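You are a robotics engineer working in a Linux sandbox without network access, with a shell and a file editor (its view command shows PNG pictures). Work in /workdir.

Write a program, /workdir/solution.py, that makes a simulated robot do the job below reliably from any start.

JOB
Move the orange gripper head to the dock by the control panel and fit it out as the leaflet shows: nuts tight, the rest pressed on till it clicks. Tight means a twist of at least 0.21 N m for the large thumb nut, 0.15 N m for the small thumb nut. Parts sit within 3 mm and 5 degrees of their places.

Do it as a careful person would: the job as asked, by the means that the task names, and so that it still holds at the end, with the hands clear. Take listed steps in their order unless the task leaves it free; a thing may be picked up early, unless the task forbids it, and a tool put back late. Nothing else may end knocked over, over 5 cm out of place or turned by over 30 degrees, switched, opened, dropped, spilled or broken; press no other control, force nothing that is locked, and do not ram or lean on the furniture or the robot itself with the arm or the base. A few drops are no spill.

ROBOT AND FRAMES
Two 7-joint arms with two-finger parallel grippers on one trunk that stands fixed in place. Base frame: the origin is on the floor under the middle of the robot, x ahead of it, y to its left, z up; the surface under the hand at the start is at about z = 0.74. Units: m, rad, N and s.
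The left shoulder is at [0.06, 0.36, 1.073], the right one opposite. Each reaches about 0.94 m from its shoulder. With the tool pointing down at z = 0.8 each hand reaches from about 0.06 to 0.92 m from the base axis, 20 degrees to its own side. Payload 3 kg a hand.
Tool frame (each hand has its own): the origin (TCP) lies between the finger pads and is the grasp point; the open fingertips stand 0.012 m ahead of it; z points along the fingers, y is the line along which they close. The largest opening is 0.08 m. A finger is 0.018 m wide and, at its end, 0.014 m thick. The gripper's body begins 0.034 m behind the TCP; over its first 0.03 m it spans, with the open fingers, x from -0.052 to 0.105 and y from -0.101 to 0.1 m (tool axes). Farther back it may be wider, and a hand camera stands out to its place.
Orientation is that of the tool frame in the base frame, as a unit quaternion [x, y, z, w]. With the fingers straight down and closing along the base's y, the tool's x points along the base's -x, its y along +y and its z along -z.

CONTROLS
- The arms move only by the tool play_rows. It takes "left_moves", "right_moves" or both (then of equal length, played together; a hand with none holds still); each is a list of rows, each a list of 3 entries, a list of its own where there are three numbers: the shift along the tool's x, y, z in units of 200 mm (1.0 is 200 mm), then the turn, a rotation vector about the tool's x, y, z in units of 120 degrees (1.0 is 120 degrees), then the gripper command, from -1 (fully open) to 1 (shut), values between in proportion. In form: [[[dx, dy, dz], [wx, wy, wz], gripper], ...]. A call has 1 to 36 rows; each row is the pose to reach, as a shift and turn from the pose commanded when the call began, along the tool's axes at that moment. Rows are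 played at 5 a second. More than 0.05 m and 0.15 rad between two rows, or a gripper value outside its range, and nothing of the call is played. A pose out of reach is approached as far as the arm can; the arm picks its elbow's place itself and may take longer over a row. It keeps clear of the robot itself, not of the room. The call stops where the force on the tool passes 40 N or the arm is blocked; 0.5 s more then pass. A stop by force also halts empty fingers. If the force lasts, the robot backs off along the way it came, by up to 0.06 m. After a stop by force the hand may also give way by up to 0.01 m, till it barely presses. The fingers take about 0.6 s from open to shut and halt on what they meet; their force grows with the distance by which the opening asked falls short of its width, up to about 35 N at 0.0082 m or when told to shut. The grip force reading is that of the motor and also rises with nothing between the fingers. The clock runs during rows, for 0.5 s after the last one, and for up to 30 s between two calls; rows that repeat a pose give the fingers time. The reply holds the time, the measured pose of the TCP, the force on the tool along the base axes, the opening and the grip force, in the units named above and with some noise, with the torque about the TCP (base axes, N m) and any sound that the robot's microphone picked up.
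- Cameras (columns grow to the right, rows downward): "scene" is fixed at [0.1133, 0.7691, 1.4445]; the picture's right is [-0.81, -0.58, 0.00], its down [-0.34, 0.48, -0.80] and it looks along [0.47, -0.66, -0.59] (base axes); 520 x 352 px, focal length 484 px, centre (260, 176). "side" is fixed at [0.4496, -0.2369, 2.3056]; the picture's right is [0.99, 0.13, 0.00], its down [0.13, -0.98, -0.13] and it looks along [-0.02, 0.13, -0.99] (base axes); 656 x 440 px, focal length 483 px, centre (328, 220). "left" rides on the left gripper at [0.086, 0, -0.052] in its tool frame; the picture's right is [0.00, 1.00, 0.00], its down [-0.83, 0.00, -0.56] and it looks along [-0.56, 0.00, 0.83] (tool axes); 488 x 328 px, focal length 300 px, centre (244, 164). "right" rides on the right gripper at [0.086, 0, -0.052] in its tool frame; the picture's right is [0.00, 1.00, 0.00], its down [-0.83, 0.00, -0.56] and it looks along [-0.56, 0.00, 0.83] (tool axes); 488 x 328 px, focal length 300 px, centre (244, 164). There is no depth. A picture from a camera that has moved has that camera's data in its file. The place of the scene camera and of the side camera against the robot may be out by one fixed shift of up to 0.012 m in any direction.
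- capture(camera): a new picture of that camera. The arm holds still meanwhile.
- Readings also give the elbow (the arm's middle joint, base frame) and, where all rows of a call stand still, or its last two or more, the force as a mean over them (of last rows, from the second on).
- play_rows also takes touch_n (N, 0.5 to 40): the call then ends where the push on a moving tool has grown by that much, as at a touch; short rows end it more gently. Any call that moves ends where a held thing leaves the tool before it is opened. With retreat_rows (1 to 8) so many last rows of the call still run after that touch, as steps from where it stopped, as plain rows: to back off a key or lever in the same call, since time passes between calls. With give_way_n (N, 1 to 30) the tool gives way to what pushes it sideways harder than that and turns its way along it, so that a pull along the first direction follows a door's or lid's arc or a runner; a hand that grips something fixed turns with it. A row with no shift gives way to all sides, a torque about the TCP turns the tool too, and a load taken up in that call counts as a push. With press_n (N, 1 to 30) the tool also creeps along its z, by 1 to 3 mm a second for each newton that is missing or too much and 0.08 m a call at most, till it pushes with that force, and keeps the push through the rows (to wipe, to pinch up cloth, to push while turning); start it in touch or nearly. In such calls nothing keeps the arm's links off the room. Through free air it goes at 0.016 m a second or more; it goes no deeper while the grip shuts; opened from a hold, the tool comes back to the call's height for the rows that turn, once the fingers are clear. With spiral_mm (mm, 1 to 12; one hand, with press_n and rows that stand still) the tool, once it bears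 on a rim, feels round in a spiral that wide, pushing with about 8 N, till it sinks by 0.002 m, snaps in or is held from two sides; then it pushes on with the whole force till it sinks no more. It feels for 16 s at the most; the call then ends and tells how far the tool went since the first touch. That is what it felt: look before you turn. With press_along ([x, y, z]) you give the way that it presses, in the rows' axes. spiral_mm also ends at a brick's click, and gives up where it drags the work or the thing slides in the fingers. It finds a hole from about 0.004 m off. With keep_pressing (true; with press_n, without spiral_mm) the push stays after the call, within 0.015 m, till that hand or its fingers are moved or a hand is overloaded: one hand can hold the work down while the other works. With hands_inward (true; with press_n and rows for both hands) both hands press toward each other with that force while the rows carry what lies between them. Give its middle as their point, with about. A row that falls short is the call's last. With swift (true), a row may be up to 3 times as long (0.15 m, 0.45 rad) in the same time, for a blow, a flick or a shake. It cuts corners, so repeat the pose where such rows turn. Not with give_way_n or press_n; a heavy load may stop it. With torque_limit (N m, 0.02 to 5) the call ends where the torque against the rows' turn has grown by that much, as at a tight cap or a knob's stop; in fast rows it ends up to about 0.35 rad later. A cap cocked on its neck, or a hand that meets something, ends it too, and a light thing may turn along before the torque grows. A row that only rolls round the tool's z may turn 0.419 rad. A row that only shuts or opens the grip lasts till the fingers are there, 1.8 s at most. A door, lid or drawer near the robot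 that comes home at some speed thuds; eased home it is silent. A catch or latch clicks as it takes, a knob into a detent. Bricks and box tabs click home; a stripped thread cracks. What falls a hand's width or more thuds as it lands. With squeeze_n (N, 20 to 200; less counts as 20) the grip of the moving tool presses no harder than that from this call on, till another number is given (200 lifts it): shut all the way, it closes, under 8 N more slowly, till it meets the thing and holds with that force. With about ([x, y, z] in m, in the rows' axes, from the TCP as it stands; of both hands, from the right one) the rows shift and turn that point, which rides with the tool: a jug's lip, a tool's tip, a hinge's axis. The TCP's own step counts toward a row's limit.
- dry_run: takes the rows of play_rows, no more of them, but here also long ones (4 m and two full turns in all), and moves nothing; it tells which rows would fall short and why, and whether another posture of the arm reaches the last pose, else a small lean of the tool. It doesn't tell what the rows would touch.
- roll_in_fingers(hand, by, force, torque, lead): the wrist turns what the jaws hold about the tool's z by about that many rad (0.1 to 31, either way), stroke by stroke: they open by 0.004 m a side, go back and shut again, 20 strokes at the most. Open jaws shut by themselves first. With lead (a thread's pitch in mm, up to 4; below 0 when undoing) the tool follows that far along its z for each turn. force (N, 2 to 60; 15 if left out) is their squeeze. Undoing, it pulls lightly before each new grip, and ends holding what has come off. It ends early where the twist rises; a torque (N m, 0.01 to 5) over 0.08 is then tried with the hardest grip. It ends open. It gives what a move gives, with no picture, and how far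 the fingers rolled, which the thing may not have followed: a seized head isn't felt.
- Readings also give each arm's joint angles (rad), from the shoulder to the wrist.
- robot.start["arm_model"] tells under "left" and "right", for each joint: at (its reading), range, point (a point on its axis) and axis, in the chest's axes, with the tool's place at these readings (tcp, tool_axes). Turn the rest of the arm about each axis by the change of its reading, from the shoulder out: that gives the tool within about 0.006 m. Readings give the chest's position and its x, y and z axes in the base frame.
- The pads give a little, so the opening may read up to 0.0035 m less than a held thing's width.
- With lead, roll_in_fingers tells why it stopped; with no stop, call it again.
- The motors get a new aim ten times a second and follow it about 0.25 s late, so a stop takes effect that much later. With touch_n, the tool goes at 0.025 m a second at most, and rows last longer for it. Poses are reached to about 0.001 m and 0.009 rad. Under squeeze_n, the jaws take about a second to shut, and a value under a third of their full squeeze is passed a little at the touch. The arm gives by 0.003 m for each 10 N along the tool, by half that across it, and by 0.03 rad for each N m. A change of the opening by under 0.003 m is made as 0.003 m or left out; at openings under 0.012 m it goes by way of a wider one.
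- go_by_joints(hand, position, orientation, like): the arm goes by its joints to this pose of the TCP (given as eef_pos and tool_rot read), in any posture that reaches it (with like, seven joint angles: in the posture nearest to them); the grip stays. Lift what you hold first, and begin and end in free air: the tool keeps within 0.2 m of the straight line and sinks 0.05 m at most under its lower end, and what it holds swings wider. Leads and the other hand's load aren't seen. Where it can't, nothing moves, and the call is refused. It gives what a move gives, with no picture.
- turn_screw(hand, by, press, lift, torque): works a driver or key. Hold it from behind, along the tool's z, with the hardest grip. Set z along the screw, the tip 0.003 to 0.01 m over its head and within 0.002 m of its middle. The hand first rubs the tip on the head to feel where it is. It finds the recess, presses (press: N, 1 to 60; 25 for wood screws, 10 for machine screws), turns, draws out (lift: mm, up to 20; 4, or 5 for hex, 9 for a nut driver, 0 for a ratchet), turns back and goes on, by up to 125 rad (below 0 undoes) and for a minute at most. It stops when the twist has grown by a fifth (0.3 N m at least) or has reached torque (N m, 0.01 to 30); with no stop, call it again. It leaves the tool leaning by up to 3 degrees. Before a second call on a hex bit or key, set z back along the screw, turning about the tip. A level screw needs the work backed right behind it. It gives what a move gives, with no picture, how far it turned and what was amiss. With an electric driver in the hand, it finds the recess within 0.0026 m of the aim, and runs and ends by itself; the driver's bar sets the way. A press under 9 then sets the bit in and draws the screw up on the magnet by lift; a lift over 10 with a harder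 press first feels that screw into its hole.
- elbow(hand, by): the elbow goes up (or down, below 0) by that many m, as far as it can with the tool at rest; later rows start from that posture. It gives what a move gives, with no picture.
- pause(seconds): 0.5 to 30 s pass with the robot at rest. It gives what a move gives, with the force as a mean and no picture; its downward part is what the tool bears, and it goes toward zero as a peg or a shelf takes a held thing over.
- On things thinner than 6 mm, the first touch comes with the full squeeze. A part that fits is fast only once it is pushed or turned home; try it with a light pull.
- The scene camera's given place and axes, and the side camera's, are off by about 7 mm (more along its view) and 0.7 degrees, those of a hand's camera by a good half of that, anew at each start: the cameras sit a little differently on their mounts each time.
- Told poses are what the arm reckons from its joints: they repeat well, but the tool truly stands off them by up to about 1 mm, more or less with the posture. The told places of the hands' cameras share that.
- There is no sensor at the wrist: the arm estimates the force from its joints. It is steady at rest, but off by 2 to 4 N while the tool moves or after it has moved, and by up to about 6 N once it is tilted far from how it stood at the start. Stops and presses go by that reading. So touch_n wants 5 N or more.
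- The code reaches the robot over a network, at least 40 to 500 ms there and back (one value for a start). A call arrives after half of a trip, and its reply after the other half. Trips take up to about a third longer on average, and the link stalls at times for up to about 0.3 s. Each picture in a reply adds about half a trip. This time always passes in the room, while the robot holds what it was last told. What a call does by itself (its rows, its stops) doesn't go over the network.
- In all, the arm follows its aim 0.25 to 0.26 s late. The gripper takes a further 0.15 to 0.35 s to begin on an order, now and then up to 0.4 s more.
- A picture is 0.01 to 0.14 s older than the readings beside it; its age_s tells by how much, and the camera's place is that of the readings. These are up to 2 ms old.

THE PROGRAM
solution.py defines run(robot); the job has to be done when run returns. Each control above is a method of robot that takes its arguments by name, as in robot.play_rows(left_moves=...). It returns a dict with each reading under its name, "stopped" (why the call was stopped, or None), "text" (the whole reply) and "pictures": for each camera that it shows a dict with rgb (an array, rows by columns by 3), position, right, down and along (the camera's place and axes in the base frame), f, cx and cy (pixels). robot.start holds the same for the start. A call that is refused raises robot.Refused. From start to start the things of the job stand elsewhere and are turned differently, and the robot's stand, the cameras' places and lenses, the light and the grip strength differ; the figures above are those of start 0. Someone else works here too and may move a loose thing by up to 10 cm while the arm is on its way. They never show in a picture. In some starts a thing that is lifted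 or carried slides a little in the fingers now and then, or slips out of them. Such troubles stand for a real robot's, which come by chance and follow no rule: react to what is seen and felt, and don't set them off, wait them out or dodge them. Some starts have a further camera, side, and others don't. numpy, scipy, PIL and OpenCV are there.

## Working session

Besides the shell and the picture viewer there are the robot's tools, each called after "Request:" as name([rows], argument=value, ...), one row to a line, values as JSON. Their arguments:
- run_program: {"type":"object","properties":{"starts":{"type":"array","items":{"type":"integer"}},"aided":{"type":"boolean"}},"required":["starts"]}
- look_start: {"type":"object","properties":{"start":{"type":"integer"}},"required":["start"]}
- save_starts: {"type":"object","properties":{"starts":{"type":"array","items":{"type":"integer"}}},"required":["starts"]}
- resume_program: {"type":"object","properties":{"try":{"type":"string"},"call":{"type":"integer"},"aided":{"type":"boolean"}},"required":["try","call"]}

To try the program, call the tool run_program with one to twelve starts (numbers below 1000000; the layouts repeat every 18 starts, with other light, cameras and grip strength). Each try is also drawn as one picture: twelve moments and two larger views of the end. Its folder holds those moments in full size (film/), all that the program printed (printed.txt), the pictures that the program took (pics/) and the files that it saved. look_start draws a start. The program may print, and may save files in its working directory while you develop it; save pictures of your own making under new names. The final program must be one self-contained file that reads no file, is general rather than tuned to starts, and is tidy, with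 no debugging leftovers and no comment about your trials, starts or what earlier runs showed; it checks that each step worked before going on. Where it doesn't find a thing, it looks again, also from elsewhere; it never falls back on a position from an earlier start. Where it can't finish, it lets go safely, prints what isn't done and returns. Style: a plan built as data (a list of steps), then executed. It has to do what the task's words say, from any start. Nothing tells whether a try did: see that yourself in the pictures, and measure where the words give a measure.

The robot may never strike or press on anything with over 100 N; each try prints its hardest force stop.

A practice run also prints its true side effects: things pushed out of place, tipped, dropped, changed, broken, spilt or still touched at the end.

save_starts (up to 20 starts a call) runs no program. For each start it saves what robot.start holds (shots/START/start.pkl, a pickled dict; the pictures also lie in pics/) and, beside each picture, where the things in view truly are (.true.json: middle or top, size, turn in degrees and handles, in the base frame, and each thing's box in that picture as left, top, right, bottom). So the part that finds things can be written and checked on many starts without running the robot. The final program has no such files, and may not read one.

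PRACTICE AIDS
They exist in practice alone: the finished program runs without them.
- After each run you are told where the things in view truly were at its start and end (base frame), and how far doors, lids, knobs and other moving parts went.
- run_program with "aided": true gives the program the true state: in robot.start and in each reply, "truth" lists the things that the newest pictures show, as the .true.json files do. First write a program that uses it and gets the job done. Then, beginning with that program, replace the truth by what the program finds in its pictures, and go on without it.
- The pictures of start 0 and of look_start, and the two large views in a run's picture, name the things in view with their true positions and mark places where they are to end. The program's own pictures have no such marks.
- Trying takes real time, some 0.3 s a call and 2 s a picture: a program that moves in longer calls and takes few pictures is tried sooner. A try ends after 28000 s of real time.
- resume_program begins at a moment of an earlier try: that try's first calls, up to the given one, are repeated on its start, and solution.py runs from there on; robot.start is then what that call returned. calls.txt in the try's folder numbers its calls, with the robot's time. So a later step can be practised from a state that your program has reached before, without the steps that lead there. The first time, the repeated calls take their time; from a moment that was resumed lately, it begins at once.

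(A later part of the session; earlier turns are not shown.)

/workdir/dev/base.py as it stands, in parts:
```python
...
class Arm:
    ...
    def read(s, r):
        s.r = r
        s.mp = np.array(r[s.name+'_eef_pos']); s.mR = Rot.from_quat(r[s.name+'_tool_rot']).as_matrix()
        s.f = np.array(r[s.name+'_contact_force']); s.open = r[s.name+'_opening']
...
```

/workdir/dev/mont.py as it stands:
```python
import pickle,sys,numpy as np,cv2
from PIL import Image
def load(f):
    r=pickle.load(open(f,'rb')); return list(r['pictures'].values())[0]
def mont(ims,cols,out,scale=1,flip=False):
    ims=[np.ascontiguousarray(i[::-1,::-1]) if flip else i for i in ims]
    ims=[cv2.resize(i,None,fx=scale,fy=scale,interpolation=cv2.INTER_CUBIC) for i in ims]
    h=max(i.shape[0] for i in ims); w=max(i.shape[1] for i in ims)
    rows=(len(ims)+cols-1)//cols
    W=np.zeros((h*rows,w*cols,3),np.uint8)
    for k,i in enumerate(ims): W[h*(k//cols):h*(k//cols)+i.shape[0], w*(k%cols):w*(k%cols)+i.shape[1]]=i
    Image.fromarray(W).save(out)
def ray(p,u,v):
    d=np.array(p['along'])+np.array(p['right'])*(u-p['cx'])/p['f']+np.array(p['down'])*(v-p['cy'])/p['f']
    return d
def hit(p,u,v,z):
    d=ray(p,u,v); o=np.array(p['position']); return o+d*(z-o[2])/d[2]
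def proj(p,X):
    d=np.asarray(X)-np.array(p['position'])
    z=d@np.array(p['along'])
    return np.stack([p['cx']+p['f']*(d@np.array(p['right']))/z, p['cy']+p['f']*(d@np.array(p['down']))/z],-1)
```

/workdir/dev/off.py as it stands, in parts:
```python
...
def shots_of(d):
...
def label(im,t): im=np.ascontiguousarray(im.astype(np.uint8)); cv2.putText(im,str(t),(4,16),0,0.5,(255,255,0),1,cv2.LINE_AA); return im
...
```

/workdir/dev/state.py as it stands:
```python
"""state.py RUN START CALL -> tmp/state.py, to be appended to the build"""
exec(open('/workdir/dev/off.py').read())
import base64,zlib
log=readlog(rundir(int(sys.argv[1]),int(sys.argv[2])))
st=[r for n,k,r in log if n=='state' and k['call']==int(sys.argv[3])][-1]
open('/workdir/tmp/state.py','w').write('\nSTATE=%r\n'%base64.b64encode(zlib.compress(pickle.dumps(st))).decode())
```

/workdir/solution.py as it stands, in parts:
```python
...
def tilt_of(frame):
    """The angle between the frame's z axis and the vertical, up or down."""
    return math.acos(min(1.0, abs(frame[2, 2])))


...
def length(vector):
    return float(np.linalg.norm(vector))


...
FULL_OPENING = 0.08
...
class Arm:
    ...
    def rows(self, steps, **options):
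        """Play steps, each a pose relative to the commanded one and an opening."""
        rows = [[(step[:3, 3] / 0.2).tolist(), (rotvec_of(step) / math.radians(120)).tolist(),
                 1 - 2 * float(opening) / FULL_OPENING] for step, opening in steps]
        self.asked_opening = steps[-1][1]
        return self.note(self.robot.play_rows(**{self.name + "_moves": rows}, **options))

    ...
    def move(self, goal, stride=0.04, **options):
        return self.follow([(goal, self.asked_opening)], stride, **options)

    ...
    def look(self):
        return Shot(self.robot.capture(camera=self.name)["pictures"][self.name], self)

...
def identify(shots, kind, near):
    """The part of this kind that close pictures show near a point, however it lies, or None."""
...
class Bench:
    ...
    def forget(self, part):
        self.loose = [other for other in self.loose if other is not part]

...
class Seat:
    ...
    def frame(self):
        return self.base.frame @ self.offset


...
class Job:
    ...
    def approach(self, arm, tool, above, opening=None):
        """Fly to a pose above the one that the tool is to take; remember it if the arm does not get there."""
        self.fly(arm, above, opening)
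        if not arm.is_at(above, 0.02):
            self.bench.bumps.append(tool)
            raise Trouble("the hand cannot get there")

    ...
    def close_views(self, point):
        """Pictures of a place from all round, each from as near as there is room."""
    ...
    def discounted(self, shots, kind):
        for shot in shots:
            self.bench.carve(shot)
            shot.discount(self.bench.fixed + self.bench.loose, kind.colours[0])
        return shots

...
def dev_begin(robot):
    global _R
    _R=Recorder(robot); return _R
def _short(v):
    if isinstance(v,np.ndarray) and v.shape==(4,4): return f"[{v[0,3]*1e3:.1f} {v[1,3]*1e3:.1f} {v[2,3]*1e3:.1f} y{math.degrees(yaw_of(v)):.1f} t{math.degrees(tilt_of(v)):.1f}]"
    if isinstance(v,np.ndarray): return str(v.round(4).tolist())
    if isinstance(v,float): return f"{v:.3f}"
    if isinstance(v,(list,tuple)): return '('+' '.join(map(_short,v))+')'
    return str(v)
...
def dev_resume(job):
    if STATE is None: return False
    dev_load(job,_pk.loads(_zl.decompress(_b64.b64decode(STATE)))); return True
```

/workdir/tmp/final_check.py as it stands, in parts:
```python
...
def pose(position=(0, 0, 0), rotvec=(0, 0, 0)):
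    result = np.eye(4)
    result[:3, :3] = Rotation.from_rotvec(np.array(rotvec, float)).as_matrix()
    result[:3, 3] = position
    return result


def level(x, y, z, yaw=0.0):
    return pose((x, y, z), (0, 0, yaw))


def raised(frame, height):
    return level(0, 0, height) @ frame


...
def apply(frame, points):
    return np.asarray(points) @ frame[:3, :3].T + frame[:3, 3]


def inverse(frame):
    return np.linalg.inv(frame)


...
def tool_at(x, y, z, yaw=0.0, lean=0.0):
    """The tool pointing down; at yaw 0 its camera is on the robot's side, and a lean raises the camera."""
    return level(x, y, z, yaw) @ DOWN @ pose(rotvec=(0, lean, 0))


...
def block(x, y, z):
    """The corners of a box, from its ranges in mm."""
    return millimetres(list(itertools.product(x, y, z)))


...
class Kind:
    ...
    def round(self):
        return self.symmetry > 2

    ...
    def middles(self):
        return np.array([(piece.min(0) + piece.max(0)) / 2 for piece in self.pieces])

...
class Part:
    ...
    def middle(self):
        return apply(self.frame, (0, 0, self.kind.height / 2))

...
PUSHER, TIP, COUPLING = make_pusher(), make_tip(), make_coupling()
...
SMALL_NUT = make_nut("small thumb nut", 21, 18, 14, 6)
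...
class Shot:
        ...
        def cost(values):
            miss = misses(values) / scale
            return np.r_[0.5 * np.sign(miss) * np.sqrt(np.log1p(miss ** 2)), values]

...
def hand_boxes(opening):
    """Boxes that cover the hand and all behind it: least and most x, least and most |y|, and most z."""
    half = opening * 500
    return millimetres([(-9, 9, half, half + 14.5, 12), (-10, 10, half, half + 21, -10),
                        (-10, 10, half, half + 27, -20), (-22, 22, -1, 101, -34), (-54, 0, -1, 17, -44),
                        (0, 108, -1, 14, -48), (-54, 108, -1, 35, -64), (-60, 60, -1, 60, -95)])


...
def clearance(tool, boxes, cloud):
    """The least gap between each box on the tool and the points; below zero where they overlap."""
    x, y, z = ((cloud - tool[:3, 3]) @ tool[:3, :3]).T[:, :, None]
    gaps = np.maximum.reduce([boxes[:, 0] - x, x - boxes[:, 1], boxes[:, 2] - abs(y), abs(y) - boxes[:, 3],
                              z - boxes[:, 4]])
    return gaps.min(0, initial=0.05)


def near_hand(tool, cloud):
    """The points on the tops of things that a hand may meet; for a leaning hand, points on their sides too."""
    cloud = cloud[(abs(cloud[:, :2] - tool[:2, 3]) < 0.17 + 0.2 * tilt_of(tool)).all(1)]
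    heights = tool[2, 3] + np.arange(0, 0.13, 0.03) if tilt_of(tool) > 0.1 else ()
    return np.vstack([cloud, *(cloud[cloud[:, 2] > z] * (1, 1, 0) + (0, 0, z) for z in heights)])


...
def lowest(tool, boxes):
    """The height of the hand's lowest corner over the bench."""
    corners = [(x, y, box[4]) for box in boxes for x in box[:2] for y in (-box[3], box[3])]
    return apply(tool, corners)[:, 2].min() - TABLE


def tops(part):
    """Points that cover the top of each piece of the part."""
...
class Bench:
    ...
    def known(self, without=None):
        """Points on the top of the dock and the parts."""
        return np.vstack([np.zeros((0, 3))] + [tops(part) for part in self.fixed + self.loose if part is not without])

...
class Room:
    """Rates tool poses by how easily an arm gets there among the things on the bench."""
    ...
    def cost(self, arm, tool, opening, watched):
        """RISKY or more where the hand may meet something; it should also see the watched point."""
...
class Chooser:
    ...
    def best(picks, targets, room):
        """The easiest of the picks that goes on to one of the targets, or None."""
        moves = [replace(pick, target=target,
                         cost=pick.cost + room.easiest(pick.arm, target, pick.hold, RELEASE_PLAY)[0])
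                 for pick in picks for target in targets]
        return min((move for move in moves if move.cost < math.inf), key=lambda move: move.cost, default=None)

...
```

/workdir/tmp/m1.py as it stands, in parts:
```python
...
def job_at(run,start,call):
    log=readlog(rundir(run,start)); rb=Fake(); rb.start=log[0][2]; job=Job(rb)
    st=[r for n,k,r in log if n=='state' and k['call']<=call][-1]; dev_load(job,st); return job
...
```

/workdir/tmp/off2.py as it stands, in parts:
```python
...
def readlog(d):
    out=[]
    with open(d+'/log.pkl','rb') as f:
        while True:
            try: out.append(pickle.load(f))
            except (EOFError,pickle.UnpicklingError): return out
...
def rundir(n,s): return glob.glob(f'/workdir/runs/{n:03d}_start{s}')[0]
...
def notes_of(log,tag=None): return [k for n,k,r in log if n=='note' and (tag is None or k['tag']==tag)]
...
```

```bash
cd /workdir && cat > tmp/m5.py <<'EOF'
exec(open('/workdir/tmp/m1.py').read())
job=job_at(24,302,674); job.bench.loose=[]
realf=notes_of(readlog(rundir(24,302)),'examined')[-1]['seen']
kind={'tip':TIP,'cpl':COUPLING,'nut':SMALL_NUT,'push':PUSHER}[sys.argv[1]]
job.bench.fixed=[p for p in job.bench.fixed if not(kind is SMALL_NUT and p.kind in(PUSHER,TIP)) and not(kind is PUSHER and p.kind in (PUSHER,TIP))]
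res=pickle.load(open(f'/workdir/tmp/m3_{sys.argv[1]}.pkl','rb'))
fs=[(f,c) for f,c in res if c<20 or c==math.inf][kind is TIP:]
if kind is TIP: fs=[(realf,None)]+fs
room=Room(job.bench)
def rel(p): return (apply(inverse(job.bench.fixed[0].frame),p)*1000).round()
def pinch(p):
    f=p.frame; pts=np.vstack(p.pieces); best=(math.inf,); n=0
    for along in (0,-0.3,0.3,-0.45,0.45):
      x,y,z=apply(f,kind.middles[0]+(0,0,along*kind.height))
      for yaw in np.arange(0,2*math.pi,math.pi/12):
        for lean in (0,-0.25,-0.45,0.3,0.6,0.9):
          for aside in (0,-0.005,0.005):
            tool=tool_at(x,y,z,yaw,lean)@level(aside,0,-0.008)
            loc=apply(inverse(tool),pts); mid=(loc[:,1].max()+loc[:,1].min())/2; tool=tool@level(0,mid,0)
            op=np.ptp(loc[:,1])+0.007
            if lowest(tool,hand_boxes(op))<0.0015: tool=raised(tool,min(0.004,0.0016-lowest(tool,hand_boxes(op))))
            if clearance(tool,hand_boxes(op),near_hand(tool,room.known)).min()<0.0005: continue
            for arm in job.arms:
                c=room.cost(arm,tool,op,p.middle); n+=c<8
                if c<best[0]: best=(round(float(c),1),arm.name,along,round(math.degrees(yaw)),lean,aside)
    return best,int(n)
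def push(p):
    pts=np.vstack(p.pieces); best=(math.inf,); n=0; body=np.vstack([tops(p)])
    from scipy.spatial import cKDTree
    walls=cKDTree(room.known[room.known[:,2]>p.bottom+0.006,:2])
    hits=lambda s: int((walls.query(body[:,:2]+s)[0]<0.002).sum())
    for h in np.arange(0,2*math.pi,math.pi/8):
        d=np.array([math.cos(h),math.sin(h),0])
        if max(hits(d[:2]*s) for s in (0.005,0.01,0.02,0.03))>hits(0): continue
        side=np.cross(d,(0,0,1))
        for yaw in np.arange(0,2*math.pi,math.pi/12):
          for lean in (0,-0.25,-0.45,0.3,0.6,0.9):
            for op in (0,0.08):
              for s in ((0,) if op==0 else (-1,1)):
                for lat in (0,-0.012,0.012):
                    t=tool_at(0,0,0,yaw,lean); ys=(-14.5,14.5) if op==0 else (40*s,54.5*s)
                    c=apply(t,block((-9,9),ys,(12,)))
                    back=(pts@d).min()-0.003-(c@d).max()
                    t[:3,3]=d*back+side*(p.middle@side+lat-c.mean(0)@side)+(0,0,p.middle[2]-0.002-c[:,2].min())
                    B=hand_boxes(op)
                    if clearance(t,B,near_hand(t,room.known)).min()<0.0005: continue
                    e=pose(d*0.03)@t
                    if clearance(e,B,near_hand(e,room.known)).min()<0.0005: continue
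                    for arm in job.arms:
                        cc=max(room.cost(arm,x,op,p.middle) for x in(t,e)); n+=cc<8
                        if cc<best[0]: best=(round(float(cc),1),arm.name,round(math.degrees(h)),round(math.degrees(yaw)),lean,op,lat)
    return best,int(n)
def drag(p):
    pts=np.vstack(p.pieces); best=(math.inf,); n=0
    for along in (0,-0.3,0.3):
      x,y,z=apply(p.frame,kind.middles[0]+(0,0,along*kind.height)); z+=kind.width/2
      for yaw in np.arange(0,2*math.pi,math.pi/12):
        for lean in (0,-0.25,-0.45,0.3,0.6,0.9):
          for op,s in ((0,0),(0.08,-1),(0.08,1)):
            t=tool_at(x,y,z,yaw,lean)@level(np.sign(lean)*0.007,-s*0.047,-0.012); B=hand_boxes(op)
            if clearance(t,B,near_hand(t,room.known)).min()<0.0005: continue
            for arm in job.arms:
                cc=room.cost(arm,t,op,p.middle); n+=cc<8
                if cc<best[0]: best=(round(float(cc),1),arm.name,along,round(math.degrees(yaw)),lean,op)
    return best,int(n)
for f,c in fs:
    p=Part(kind,f); t=time.time()
    print(rel(p.middle),'pinch',pinch(p) if c is None else c,'push',push(p),'drag',drag(p),round(time.time()-t),flush=True)
EOF
(timeout 570 python3 tmp/m5.py tip >tmp/o1.txt & timeout 570 python3 tmp/m5.py nut > tmp/o2.txt; wait); cat tmp/o1.txt; echo; cat tmp/o2.txt
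```

```text
[  28. -102.   -4.] pinch ((3.0, 'right', -0.45, 90, -0.25, 0.005), 4) push ((inf,), 0) drag ((2.7, 'right', 0.3, 150, -0.45, 0.08), 76) 24
[ -21. -104.  -12.] pinch 2.5 push ((1.6, 'right', 158, 75, -0.25, 0.08, -0.012), 74) drag ((3.1, 'right', 0.3, 45, 0, 0.08), 25) 29
[35. 76.  8.] pinch 4.5 push ((2.3, 'left', 292, 240, -0.45, 0.08, -0.012), 15) drag ((2.0, 'left', -0.3, 255, -0.25, 0.08), 24) 25
[121.   3. -12.] pinch inf push ((inf,), 0) drag ((3.0, 'left', -0.3, 345, 0, 0.08), 6) 22
[120. -59. -12.] pinch inf push ((1.2, 'right', 90, 0, 0, 0.08, 0.012), 37) drag ((0.6, 'right', 0.3, 0, 0, 0.08), 62) 22
[138. -21. -12.] pinch inf push ((inf,), 0) drag ((3.0, 'right', 0, 165, 0.3, 0.08), 2) 31
[127. -31. -12.] pinch inf push ((3.3, 'right', 90, 15, 0, 0.08, -0.012), 6) drag ((1.9, 'right', 0, 0, 0, 0.08), 15) 32
[ 59. -23.   8.] pinch inf push ((inf,), 0) drag ((6.3, 'right', 0, 345, 0.6, 0.08), 1) 25
[126. -24. -12.] pinch inf push ((3.9, 'right', 90, 15, 0, 0.08, -0.012), 2) drag ((2.1, 'right', -0.3, 15, 0, 0.08), 6) 44
[-66. -24.   8.] pinch inf push ((1.7, 'left', 338, 0, 0, 0.08, 0.012), 71) drag ((1.9, 'left', 0.3, 0, 0, 0.08), 29) 33
[  37. -102.  -12.] pinch inf push ((2.4, 'right', 0, 90, -0.45, 0.08, 0.012), 4) drag ((0.3, 'right', -0.3, 150, 0, 0.08), 118) 52
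[ 59. -24.   8.] pinch inf push ((inf,), 0) drag ((6.1, 'right', 0, 345, 0.6, 0.08), 2) 53
[-70.  25.   8.] pinch inf push ((1.7, 'left', 45, 345, -0.25, 0.08, -0.012), 81) drag ((1.6, 'right', -0.3, 15, 0, 0.08), 56) 28
[ 68. -24.   8.] pinch inf push ((4.0, 'right', 202, 15, 0.3, 0.08, -0.012), 6) drag ((6.1, 'right', 0.3, 345, 0.6, 0.08), 2) 40
[-54. -57.   8.] pinch 3.2 push ((1.6, 'right', 292, 0, 0, 0.08, 0.012), 102) drag ((1.1, 'right', -0.3, 45, -0.25, 0.08), 104) 18
[58. 31.  8.] pinch inf push ((inf,), 0) drag ((1.8, 'left', -0.3, 165, 0, 0.08), 28) 18
[ -9.  93. -12.] pinch inf push ((inf,), 0) drag ((inf,), 0) 30

[26. 79. 10.] pinch inf push ((2.2, 'left', 292, 255, -0.25, 0.08, -0.012), 14) drag ((3.4, 'left', -0.3, 270, -0.45, 0.08), 6) 28
[120.   4. -10.] pinch inf push ((2.4, 'left', 270, 180, 0.3, 0.08, -0.012), 12) drag ((1.5, 'left', 0.3, 180, 0.3, 0.08), 60) 30
[-30.  76.  10.] pinch 4.9 push ((2.3, 'right', 90, 180, 0.6, 0.08, -0.012), 19) drag ((2.4, 'right', 0.3, 105, 0.3, 0.08), 46) 16
[129. -32. -10.] pinch inf push ((2.2, 'right', 68, 165, 0.3, 0.08, 0.012), 27) drag ((1.2, 'right', 0.3, 150, 0, 0.08), 76) 38
[ 61. -26.  10.] pinch inf push ((3.8, 'right', 225, 315, 0.3, 0, -0.012), 3) drag ((2.2, 'right', -0.3, 180, -0.25, 0.08), 44) 25
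[124. -24. -10.] pinch inf push ((3.8, 'right', 247, 165, 0.3, 0.08, -0.012), 4) drag ((1.4, 'right', -0.3, 150, 0, 0.08), 73) 36
[126.   1. -10.] pinch inf push ((inf,), 0) drag ((1.4, 'left', 0, 180, 0.3, 0.08), 72) 35
[-55. -59.  10.] pinch 3.2 push ((1.0, 'right', 292, 0, 0, 0.08, 0.012), 388) drag ((1.2, 'right', -0.3, 30, -0.25, 0.08), 155) 29
[105.  45. -10.] pinch inf push ((2.9, 'left', 90, 345, 0, 0.08, 0.012), 2) drag ((1.1, 'left', -0.3, 345, 0, 0.08), 63) 83
[112. -61. -10.] pinch 4.8 push ((1.4, 'right', 68, 135, 0, 0.08, 0.012), 45) drag ((0.6, 'right', 0, 15, 0, 0.08), 104) 88
[151.  43. -10.] pinch inf push ((2.2, 'left', 270, 0, 0, 0.08, 0.012), 15) drag ((3.1, 'left', 0.3, 0, 0, 0.08), 12) 50
[-62. -29.  10.] pinch inf push ((1.7, 'right', 315, 30, -0.25, 0.08, 0.012), 44) drag ((1.9, 'left', 0, 0, -0.25, 0.08), 61) 14
[-40. -61.  10.] pinch 5.0 push ((2.5, 'right', 135, 30, -0.25, 0.08, -0.012), 57) drag ((2.8, 'left', -0.3, 195, 0.6, 0), 24) 17
[-26.  96. -10.] pinch inf push ((inf,), 0) drag ((3.3, 'left', -0.3, 270, 0, 0.08), 24) 19
```

```bash
cd /workdir && cat dev/b.sh; python3 dev/state.py 24 302 674; cat > tmp/exp1.py <<'EOF'

def run(robot):
    robot = dev_begin(robot)
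    job = Job(robot); dev_resume(job)
    arm = job.arms[1]
    def find(near):
        shots = job.close_views(near)
        p = identify(job.discounted(shots, TIP), TIP, near)
        print('tip', p and (_short(p.frame), p.middle.round(4), p.frame[:3, 2].round(2), round(p.score, 2)))
        return p
    def drag(p, along, yaw, lean, side, d, deep=0.0025):
        job.bench.loose.append(p)
        x, y, z = apply(p.frame, TIP.middles[0] + (0, 0, along * TIP.height))
        z += 0.008 / max(0.5, math.sin(tilt_of(p.frame)))
        tool = tool_at(x, y, z, yaw, lean) @ level(np.sign(lean) * 0.007, -side * 0.047, -0.012)
        room = Room(job.bench, p)
        print('costs', room.cost(arm, tool, 0.08, p.middle), room.cost(arm, pose(d) @ tool, 0.08, p.middle))
        job.approach(arm, tool, tool @ level(0, 0, -0.05), FULL_OPENING)
        arm.move(raised(tool, 0.008)); arm.look()
        ok = arm.move(raised(tool, -0.008), 0.004, touch_n=6)
        print('touch', ok, (arm.pose[:3, 3] - tool[:3, 3]).round(4))
        start = raised(arm.pose, -deep)
        arm.move(start); arm.look()
        r = arm.rows([(np.eye(4), FULL_OPENING)] * 2); print('F', r['right_contact_force'])
        for k in (0.5, 1):
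            ok = arm.move(pose(np.array(d) * k) @ start, 0.005, touch_n=15)
            r = arm.rows([(np.eye(4), FULL_OPENING)] * 2); print(ok, 'F', r['right_contact_force']); arm.look()
        arm.move(raised(arm.pose, 0.01)); arm.look(); arm.move(arm.pose @ level(0, 0, -0.05), 0.02)
        q = find(p.middle + np.array(d) / 2); job.bench.forget(p)
        print('asked', np.round(d, 3), 'moved', q and (q.middle - p.middle).round(4))
        return q
    def best(p, d, along=0):
        room = Room(job.bench, p); x, y, z = apply(p.frame, TIP.middles[0] + (0, 0, along * TIP.height))
        z += 0.008 / max(0.5, math.sin(tilt_of(p.frame)))
        o = []
        for yaw in np.arange(0, 6.28, math.pi / 12):
            for lean in (0, -0.25, 0.3):
                for side in (-1, 1):
                    t = tool_at(x, y, z, yaw, lean) @ level(np.sign(lean) * 0.007, -side * 0.047, -0.012)
                    o.append((max(room.cost(arm, pose(np.array(d) * k) @ t, 0.08, p.middle) for k in (0, 1)), yaw, lean, side))
        print(min(o)); return drag(p, along, *min(o)[1:], d)
    p = find(np.array([0.608, -0.061, 0.756]))
    p = best(p, (0.01, -0.04, 0), 0.2)
    for mode in ('axial', 'roll', 'axial', 'diag'):
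        a = p.frame[:3, 2] * (1, 1, 0); a /= length(a); n = np.cross(a, (0, 0, 1))
        d = {'axial': a, 'roll': n, 'diag': (a + n) / 2 ** 0.5}[mode]
        d = d * (0.04 if d[1] < 0 else -0.04)
        print('==', mode); p = best(p, d)
EOF
bash dev/b.sh && cat tmp/state.py tmp/exp1.py >> solution.py; tail -3 runs/024_start302/calls.txt | cut -c1-200; grep -n "^674" runs/024_start302/calls.txt | cut -c1-200
```

```text
#!/bin/bash
cd /workdir; cat src/*.py dev/rec.py "$@" > solution.py; python3 -m py_compile solution.py && echo built
built
730 1722.5 s play_rows
731 1722.7 s capture
732 1741.9 s play_rows
674:674 1423.0 s capture
```

Request:
resume_program(try="024_start302", call=674)

```text
start 302: the program crashed; ended at 1485 s after 34 calls; force stops 0; side effects: none; picture: runs/025_start302/film.png
truly, at the start (base frame, m): orange gripper head middle [0.505, 0.419, 0.795], turned 104.0 degrees; gripper finger middle [0.612, -0.147, 0.754], turned -21.0 degrees; gripper finger middle [0.538, -0.449, 0.754], turned 125.0 degrees; large thumb nut middle [0.399, -0.079, 0.75], turned 70.0 degrees; large thumb nut middle [0.502, -0.274, 0.75], turned -155.0 degrees; small thumb nut middle [0.582, -0.072, 0.749], turned -66.0 degrees; small thumb nut middle [0.494, -0.218, 0.749], turned 101.0 degrees; yellow part pusher middle [0.584, 0.175, 0.76], turned 144.0 degrees; black finger tip middle [0.709, -0.122, 0.757], turned -77.0 degrees; black finger tip middle [0.716, -0.183, 0.757], turned 16.0 degrees; black finger tip middle [0.605, -0.298, 0.757], turned 72.0 degrees; black finger tip middle [0.772, -0.435, 0.757], turned 63.0 degrees; blue air coupling middle [0.466, -0.101, 0.757], turned 63.0 degrees; blue air coupling middle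 [0.546, -0.2, 0.757], turned -27.0 degrees; leaflet middle [0.831, 0.347, 0.873], turned -87.0 degrees; notebook middle [0.9, -0.3, 0.746], turned -82.0 degrees
truly, at the end (base frame, m): orange gripper head middle [0.58, 0.04, 0.803], turned 90.0 degrees; gripper finger middle [0.58, 0.084, 0.835], turned 89.0 degrees; gripper finger middle [0.581, -0.005, 0.835], turned -90.0 degrees; large thumb nut middle [0.512, 0.04, 0.778], turned 104.0 degrees; large thumb nut middle [0.648, 0.04, 0.778], turned -62.0 degrees; small thumb nut middle [0.58, -0.018, 0.844], turned -80.0 degrees; small thumb nut middle [0.58, 0.098, 0.844], turned 100.0 degrees; yellow part pusher middle [0.58, 0.04, 0.835], turned 145.0 degrees; black finger tip middle [0.609, -0.062, 0.756], turned 70.0 degrees; black finger tip middle [0.55, 0.067, 0.852], turned 120.0 degrees; black finger tip middle [0.61, 0.066, 0.852], turned 71.0 degrees; black finger tip middle [0.611, 0.012, 0.852], turned 150.0 degrees; blue air coupling middle [0.466, -0.101, 0.757], turned 63.0 degrees; blue air coupling middle [0.546, -0.2, 0.757], turned -27.0 degrees; notebook middle [0.9, -0.3, 0.746], turned -82.0 degrees
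tip ('[610.1 -48.3 766.0 y-98.0 t49.0]', array([ 0.6083, -0.061 ,  0.7548]), array([-0.11, -0.75, -0.66]), np.float64(0.96))
(np.float64(4.3056061394428085), np.float64(2.0943951023931953), 0, -1)
costs 4.3056061394428085 0.02374703204157621
touch False [0.0012 0.0001 0.0095]
F [1.1, 0.2, 7.9]
True F [2.3, 0.9, 2.0]
True F [-0.5, 0.7, 0.7]
tip None
asked [ 0.01 -0.04  0.  ] moved None
Traceback (most recent call last):
  File "solution.py", line 2157, in run
    a = p.frame[:3, 2] * (1, 1, 0); a /= length(a); n = np.cross(a, (0, 0, 1))
        ^^^^^^^
AttributeError: 'NoneType' object has no attribute 'frame'
```

```bash
cd /workdir && cat > tmp/k8.py <<'EOF'
exec(open('/workdir/dev/off.py').read())
arms,shots,log=shots_of(rundir(int(sys.argv[1]),int(sys.argv[2])))
ss=[s for s in shots if int(sys.argv[3])<=s.call<=int(sys.argv[4])]
mont([label(255*(s.rgb/255)**0.7,s.call) for s in ss],4,'/workdir/tmp/a.png')
EOF
python3 tmp/k8.py 25 302 0 100; cat runs/025_start302/notes.txt
```

```text
9 t=1445 identify: kind=black finger tip fits=(([610.1 -48.3 766.0 y-98.0 t49.0] -0.656 0.959) ([610.1 -48.3 766.0 y-98.0 t49.0] -0.655 0.962))
    13 play_rows: stopped in row 3 (right hand): the force on the tool changed by as much as was asked; the commanded pose now l | 
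34 t=1484 identify: kind=black finger tip fits=()
```

View /workdir/tmp/a.png

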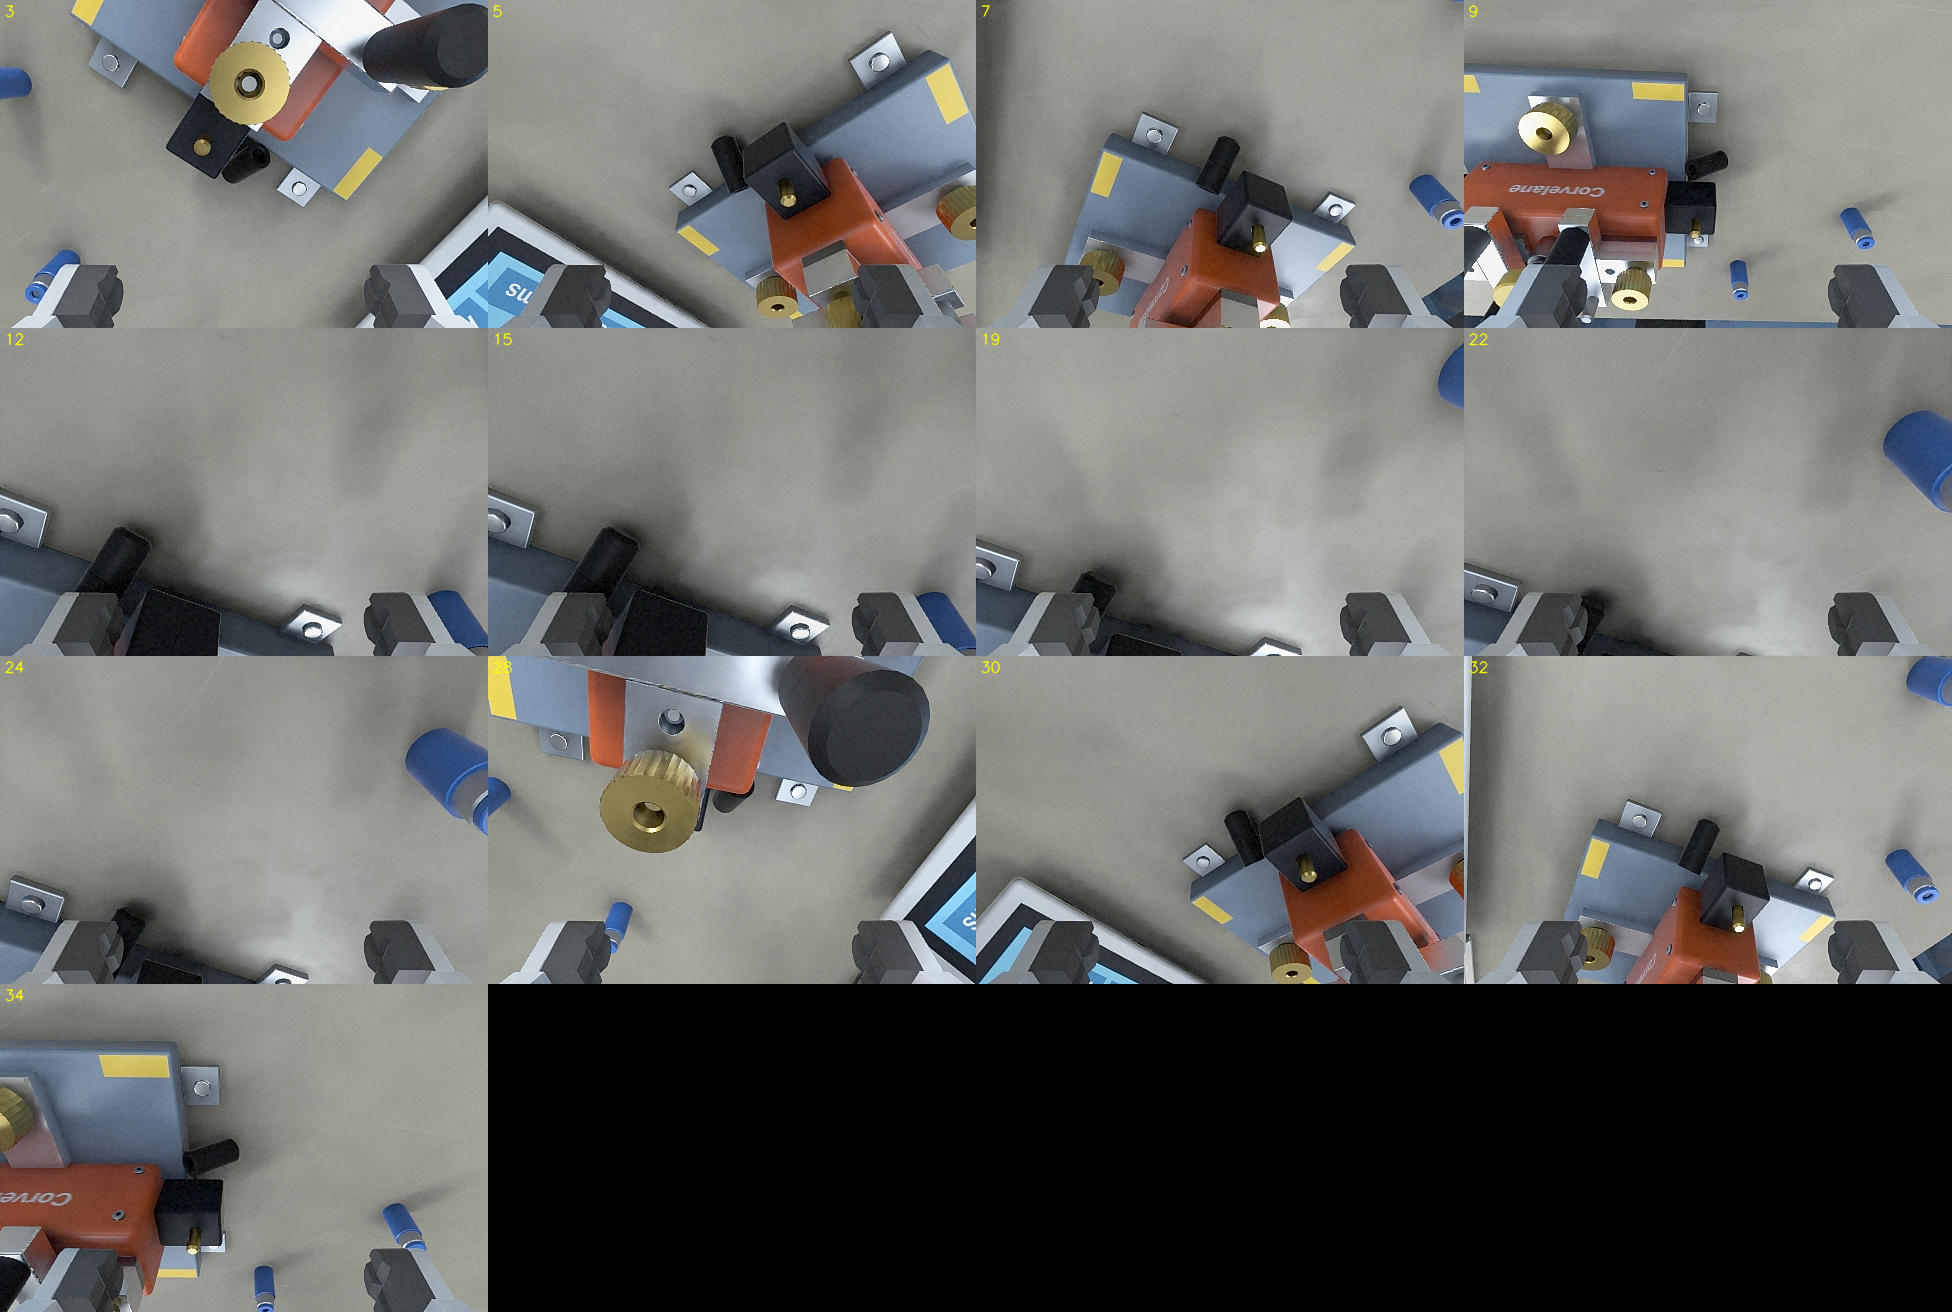

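```bash
cd /workdir && python3 - <<'EOF'
s=open('/workdir/tmp/exp1.py').read()
a=s.index("        ok = arm.move(raised(tool, -0.008)"); b=s.index("        print('asked'")
s=s[:a]+'''        ok = arm.move(raised(tool, -0.008), 0.004, touch_n=6)
        print('touch', ok, (arm.pose[:3, 3] - tool[:3, 3]).round(4))
        arm.look(); back = inverse(arm.pose); z0 = arm.pose[2, 3]
        steps = [(back @ pose(np.array(d) * k) @ arm.pose, FULL_OPENING) for k in np.r_[0, 0, 0, 0, np.linspace(0, 1, 16)]]
        r = arm.rows(steps, press_n=6, press_along=(back[:3, :3] @ (0, 0, -1)).tolist())
        print('F', r['right_contact_force'], r['stopped'], 'sank', round(z0 - arm.pose[2, 3], 4)); arm.look()
        arm.move(raised(arm.pose, 0.01)); arm.look(); arm.move(arm.pose @ level(0, 0, -0.05), 0.02)
        job.bench.forget(p); q = find(p.middle + np.array(d) / 2)
'''+s[b:]
s=s.replace("arm.move(raised(tool, 0.008)); arm.look()","arm.move(raised(tool, 0.014))")
s=s.replace("p = best(p, (0.01, -0.04, 0), 0.2)","p = best(p, (0.005, -0.04, 0), 0.2)")
s=s.replace("d = d * (0.04 if d[1] < 0 else -0.04)","d = d * (0.04 if d[1] - 0.3 * d[0] < 0 else -0.04)")
s=s.replace("('axial', 'roll', 'axial', 'diag')","('roll', 'axial', 'roll', 'axial', 'diag')")
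open('/workdir/tmp/exp1.py','w').write(s)
EOF
bash dev/b.sh tmp/state.py tmp/exp1.py
```

```text
built
```

Request:
resume_program(try="024_start302", call=674)

```text
start 302: the program ran to its end; ended at 1662 s after 122 calls; force stops 1, the hardest at 40 N; side effects: none; picture: runs/026_start302/film.png
truly, at the start (base frame, m): orange gripper head middle [0.505, 0.419, 0.795], turned 104.0 degrees; gripper finger middle [0.612, -0.147, 0.754], turned -21.0 degrees; gripper finger middle [0.538, -0.449, 0.754], turned 125.0 degrees; large thumb nut middle [0.399, -0.079, 0.75], turned 70.0 degrees; large thumb nut middle [0.502, -0.274, 0.75], turned -155.0 degrees; small thumb nut middle [0.582, -0.072, 0.749], turned -66.0 degrees; small thumb nut middle [0.494, -0.218, 0.749], turned 101.0 degrees; yellow part pusher middle [0.584, 0.175, 0.76], turned 144.0 degrees; black finger tip middle [0.709, -0.122, 0.757], turned -77.0 degrees; black finger tip middle [0.716, -0.183, 0.757], turned 16.0 degrees; black finger tip middle [0.605, -0.298, 0.757], turned 72.0 degrees; black finger tip middle [0.772, -0.435, 0.757], turned 63.0 degrees; blue air coupling middle [0.466, -0.101, 0.757], turned 63.0 degrees; blue air coupling middle [0.546, -0.2, 0.757], turned -27.0 degrees; leaflet middle [0.831, 0.347, 0.873], turned -87.0 degrees; notebook middle [0.9, -0.3, 0.746], turned -82.0 degrees
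truly, at the end (base frame, m): orange gripper head middle [0.58, 0.04, 0.803], turned 90.0 degrees; gripper finger middle [0.58, 0.084, 0.835], turned 89.0 degrees; gripper finger middle [0.581, -0.005, 0.835], turned -90.0 degrees; large thumb nut middle [0.512, 0.04, 0.778], turned 104.0 degrees; large thumb nut middle [0.648, 0.04, 0.778], turned -62.0 degrees; small thumb nut middle [0.58, -0.018, 0.844], turned -80.0 degrees; small thumb nut middle [0.58, 0.098, 0.844], turned 100.0 degrees; yellow part pusher middle [0.58, 0.04, 0.835], turned 145.0 degrees; black finger tip middle [0.623, -0.124, 0.748], turned -31.0 degrees; black finger tip middle [0.55, 0.067, 0.852], turned 120.0 degrees; black finger tip middle [0.61, 0.066, 0.852], turned 71.0 degrees; black finger tip middle [0.611, 0.012, 0.852], turned 150.0 degrees; blue air coupling middle [0.466, -0.101, 0.757], turned 63.0 degrees; blue air coupling middle [0.546, -0.2, 0.757], turned -27.0 degrees; notebook middle [0.9, -0.3, 0.746], turned -82.0 degrees
 0.7551]), array([-0.11, -0.75, -0.66]), np.float64(0.95))
(np.float64(3.24621814445915), np.float64(2.356194490192345), 0, -1)
costs 3.24621814445915 0.8476357832185443
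touch False [ 0.0001 -0.      0.01  ]
F [1.8, 2.3, 1.6] None sank 0.0202
tip ('[610.9 -48.1 766.1 y-98.7 t49.9]', array([ 0.609 , -0.0609,  0.7551]), array([-0.12, -0.76, -0.64]), np.float64(0.97))
asked [ 0.005 -0.04   0.   ] moved [0.0006 0.     0.    ]
== roll
(np.float64(3.094315819976059), np.float64(2.356194490192345), 0, -1)
costs 3.094315819976059 0.35714653512784383
touch False [0.0007 0.0001 0.0072]
F [-0.4, 1.8, 0.9] None sank 0.0141
tip ('[635.3 -49.8 750.1 y-132.6 t84.4]', array([ 0.6239, -0.0623,  0.7485]), array([-0.67, -0.73, -0.1 ]), np.float64(0.82))
asked [ 0.04  -0.006 -0.   ] moved [ 0.0149 -0.0013 -0.0066]
== axial
(np.float64(1.7227162783773138), np.float64(2.356194490192345), 0, -1)
costs 1.7227162783773138 0.6315066595969685
touch False [ 0.0004 -0.0002  0.0011]
F [2.6, 4.2, 6.8] None sank 0.0024
tip ('[613.0 -70.2 746.6 y-131.7 t90.0]', array([ 0.6016, -0.0829,  0.7467]), array([-0.67, -0.75,  0.  ]), np.float64(1.02))
asked [-0.027 -0.029 -0.   ] moved [-0.0223 -0.0207 -0.0018]
== roll
(np.float64(1.278030524397493), np.float64(2.0943951023931953), 0, -1)
costs 1.278030524397493 0.024569173031888995
touch False [0.0004 0.0005 0.001 ]
F [0.9, 1.6, 1.4] None sank 0.006
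tip ('[624.6 -81.0 747.0 y-131.9 t89.7]', array([ 0.6133, -0.0937,  0.7471]), array([-0.67, -0.74,  0.  ]), np.float64(1.02))
asked [ 0.03  -0.027 -0.   ] moved [ 0.0117 -0.0107  0.0004]
== axial
(np.float64(0.20752312085501978), np.float64(2.0943951023931953), 0, -1)
costs 0.20752312085501978 0.024074149619724188
touch False [0.0001 0.0009 0.0008]
F [1.9, 1.0, 2.6] stopped in row 20 (right hand): the force on the tool passed its limit at 40 N (the readings are from after the stop); the commanded pose is now the measured one sank 0.0006
tip ('[607.6 -101.2 746.9 y-131.6 t89.9]', array([ 0.5963, -0.1139,  0.7469]), array([-0.66, -0.75, -0.  ]), np.float64(1.03))
asked [-0.027 -0.03   0.   ] moved [-0.017  -0.0203 -0.0002]
== diag
(np.float64(0.017556319115266242), np.float64(1.832595714594046), 0, -1)
costs 0.010893107278436943 0.017556319115266242
touch False [0.0001 0.0008 0.0007]
F [1.6, 1.9, 2.4] None sank 0.001
tip ('[632.3 -110.1 747.2 y-121.3 t89.9]', array([ 0.6235, -0.1247,  0.7472]), array([-0.52, -0.85, -0.  ]), np.float64(0.94))
asked [ 0.04   0.002 -0.   ] moved [ 0.0272 -0.0107  0.0003]
```

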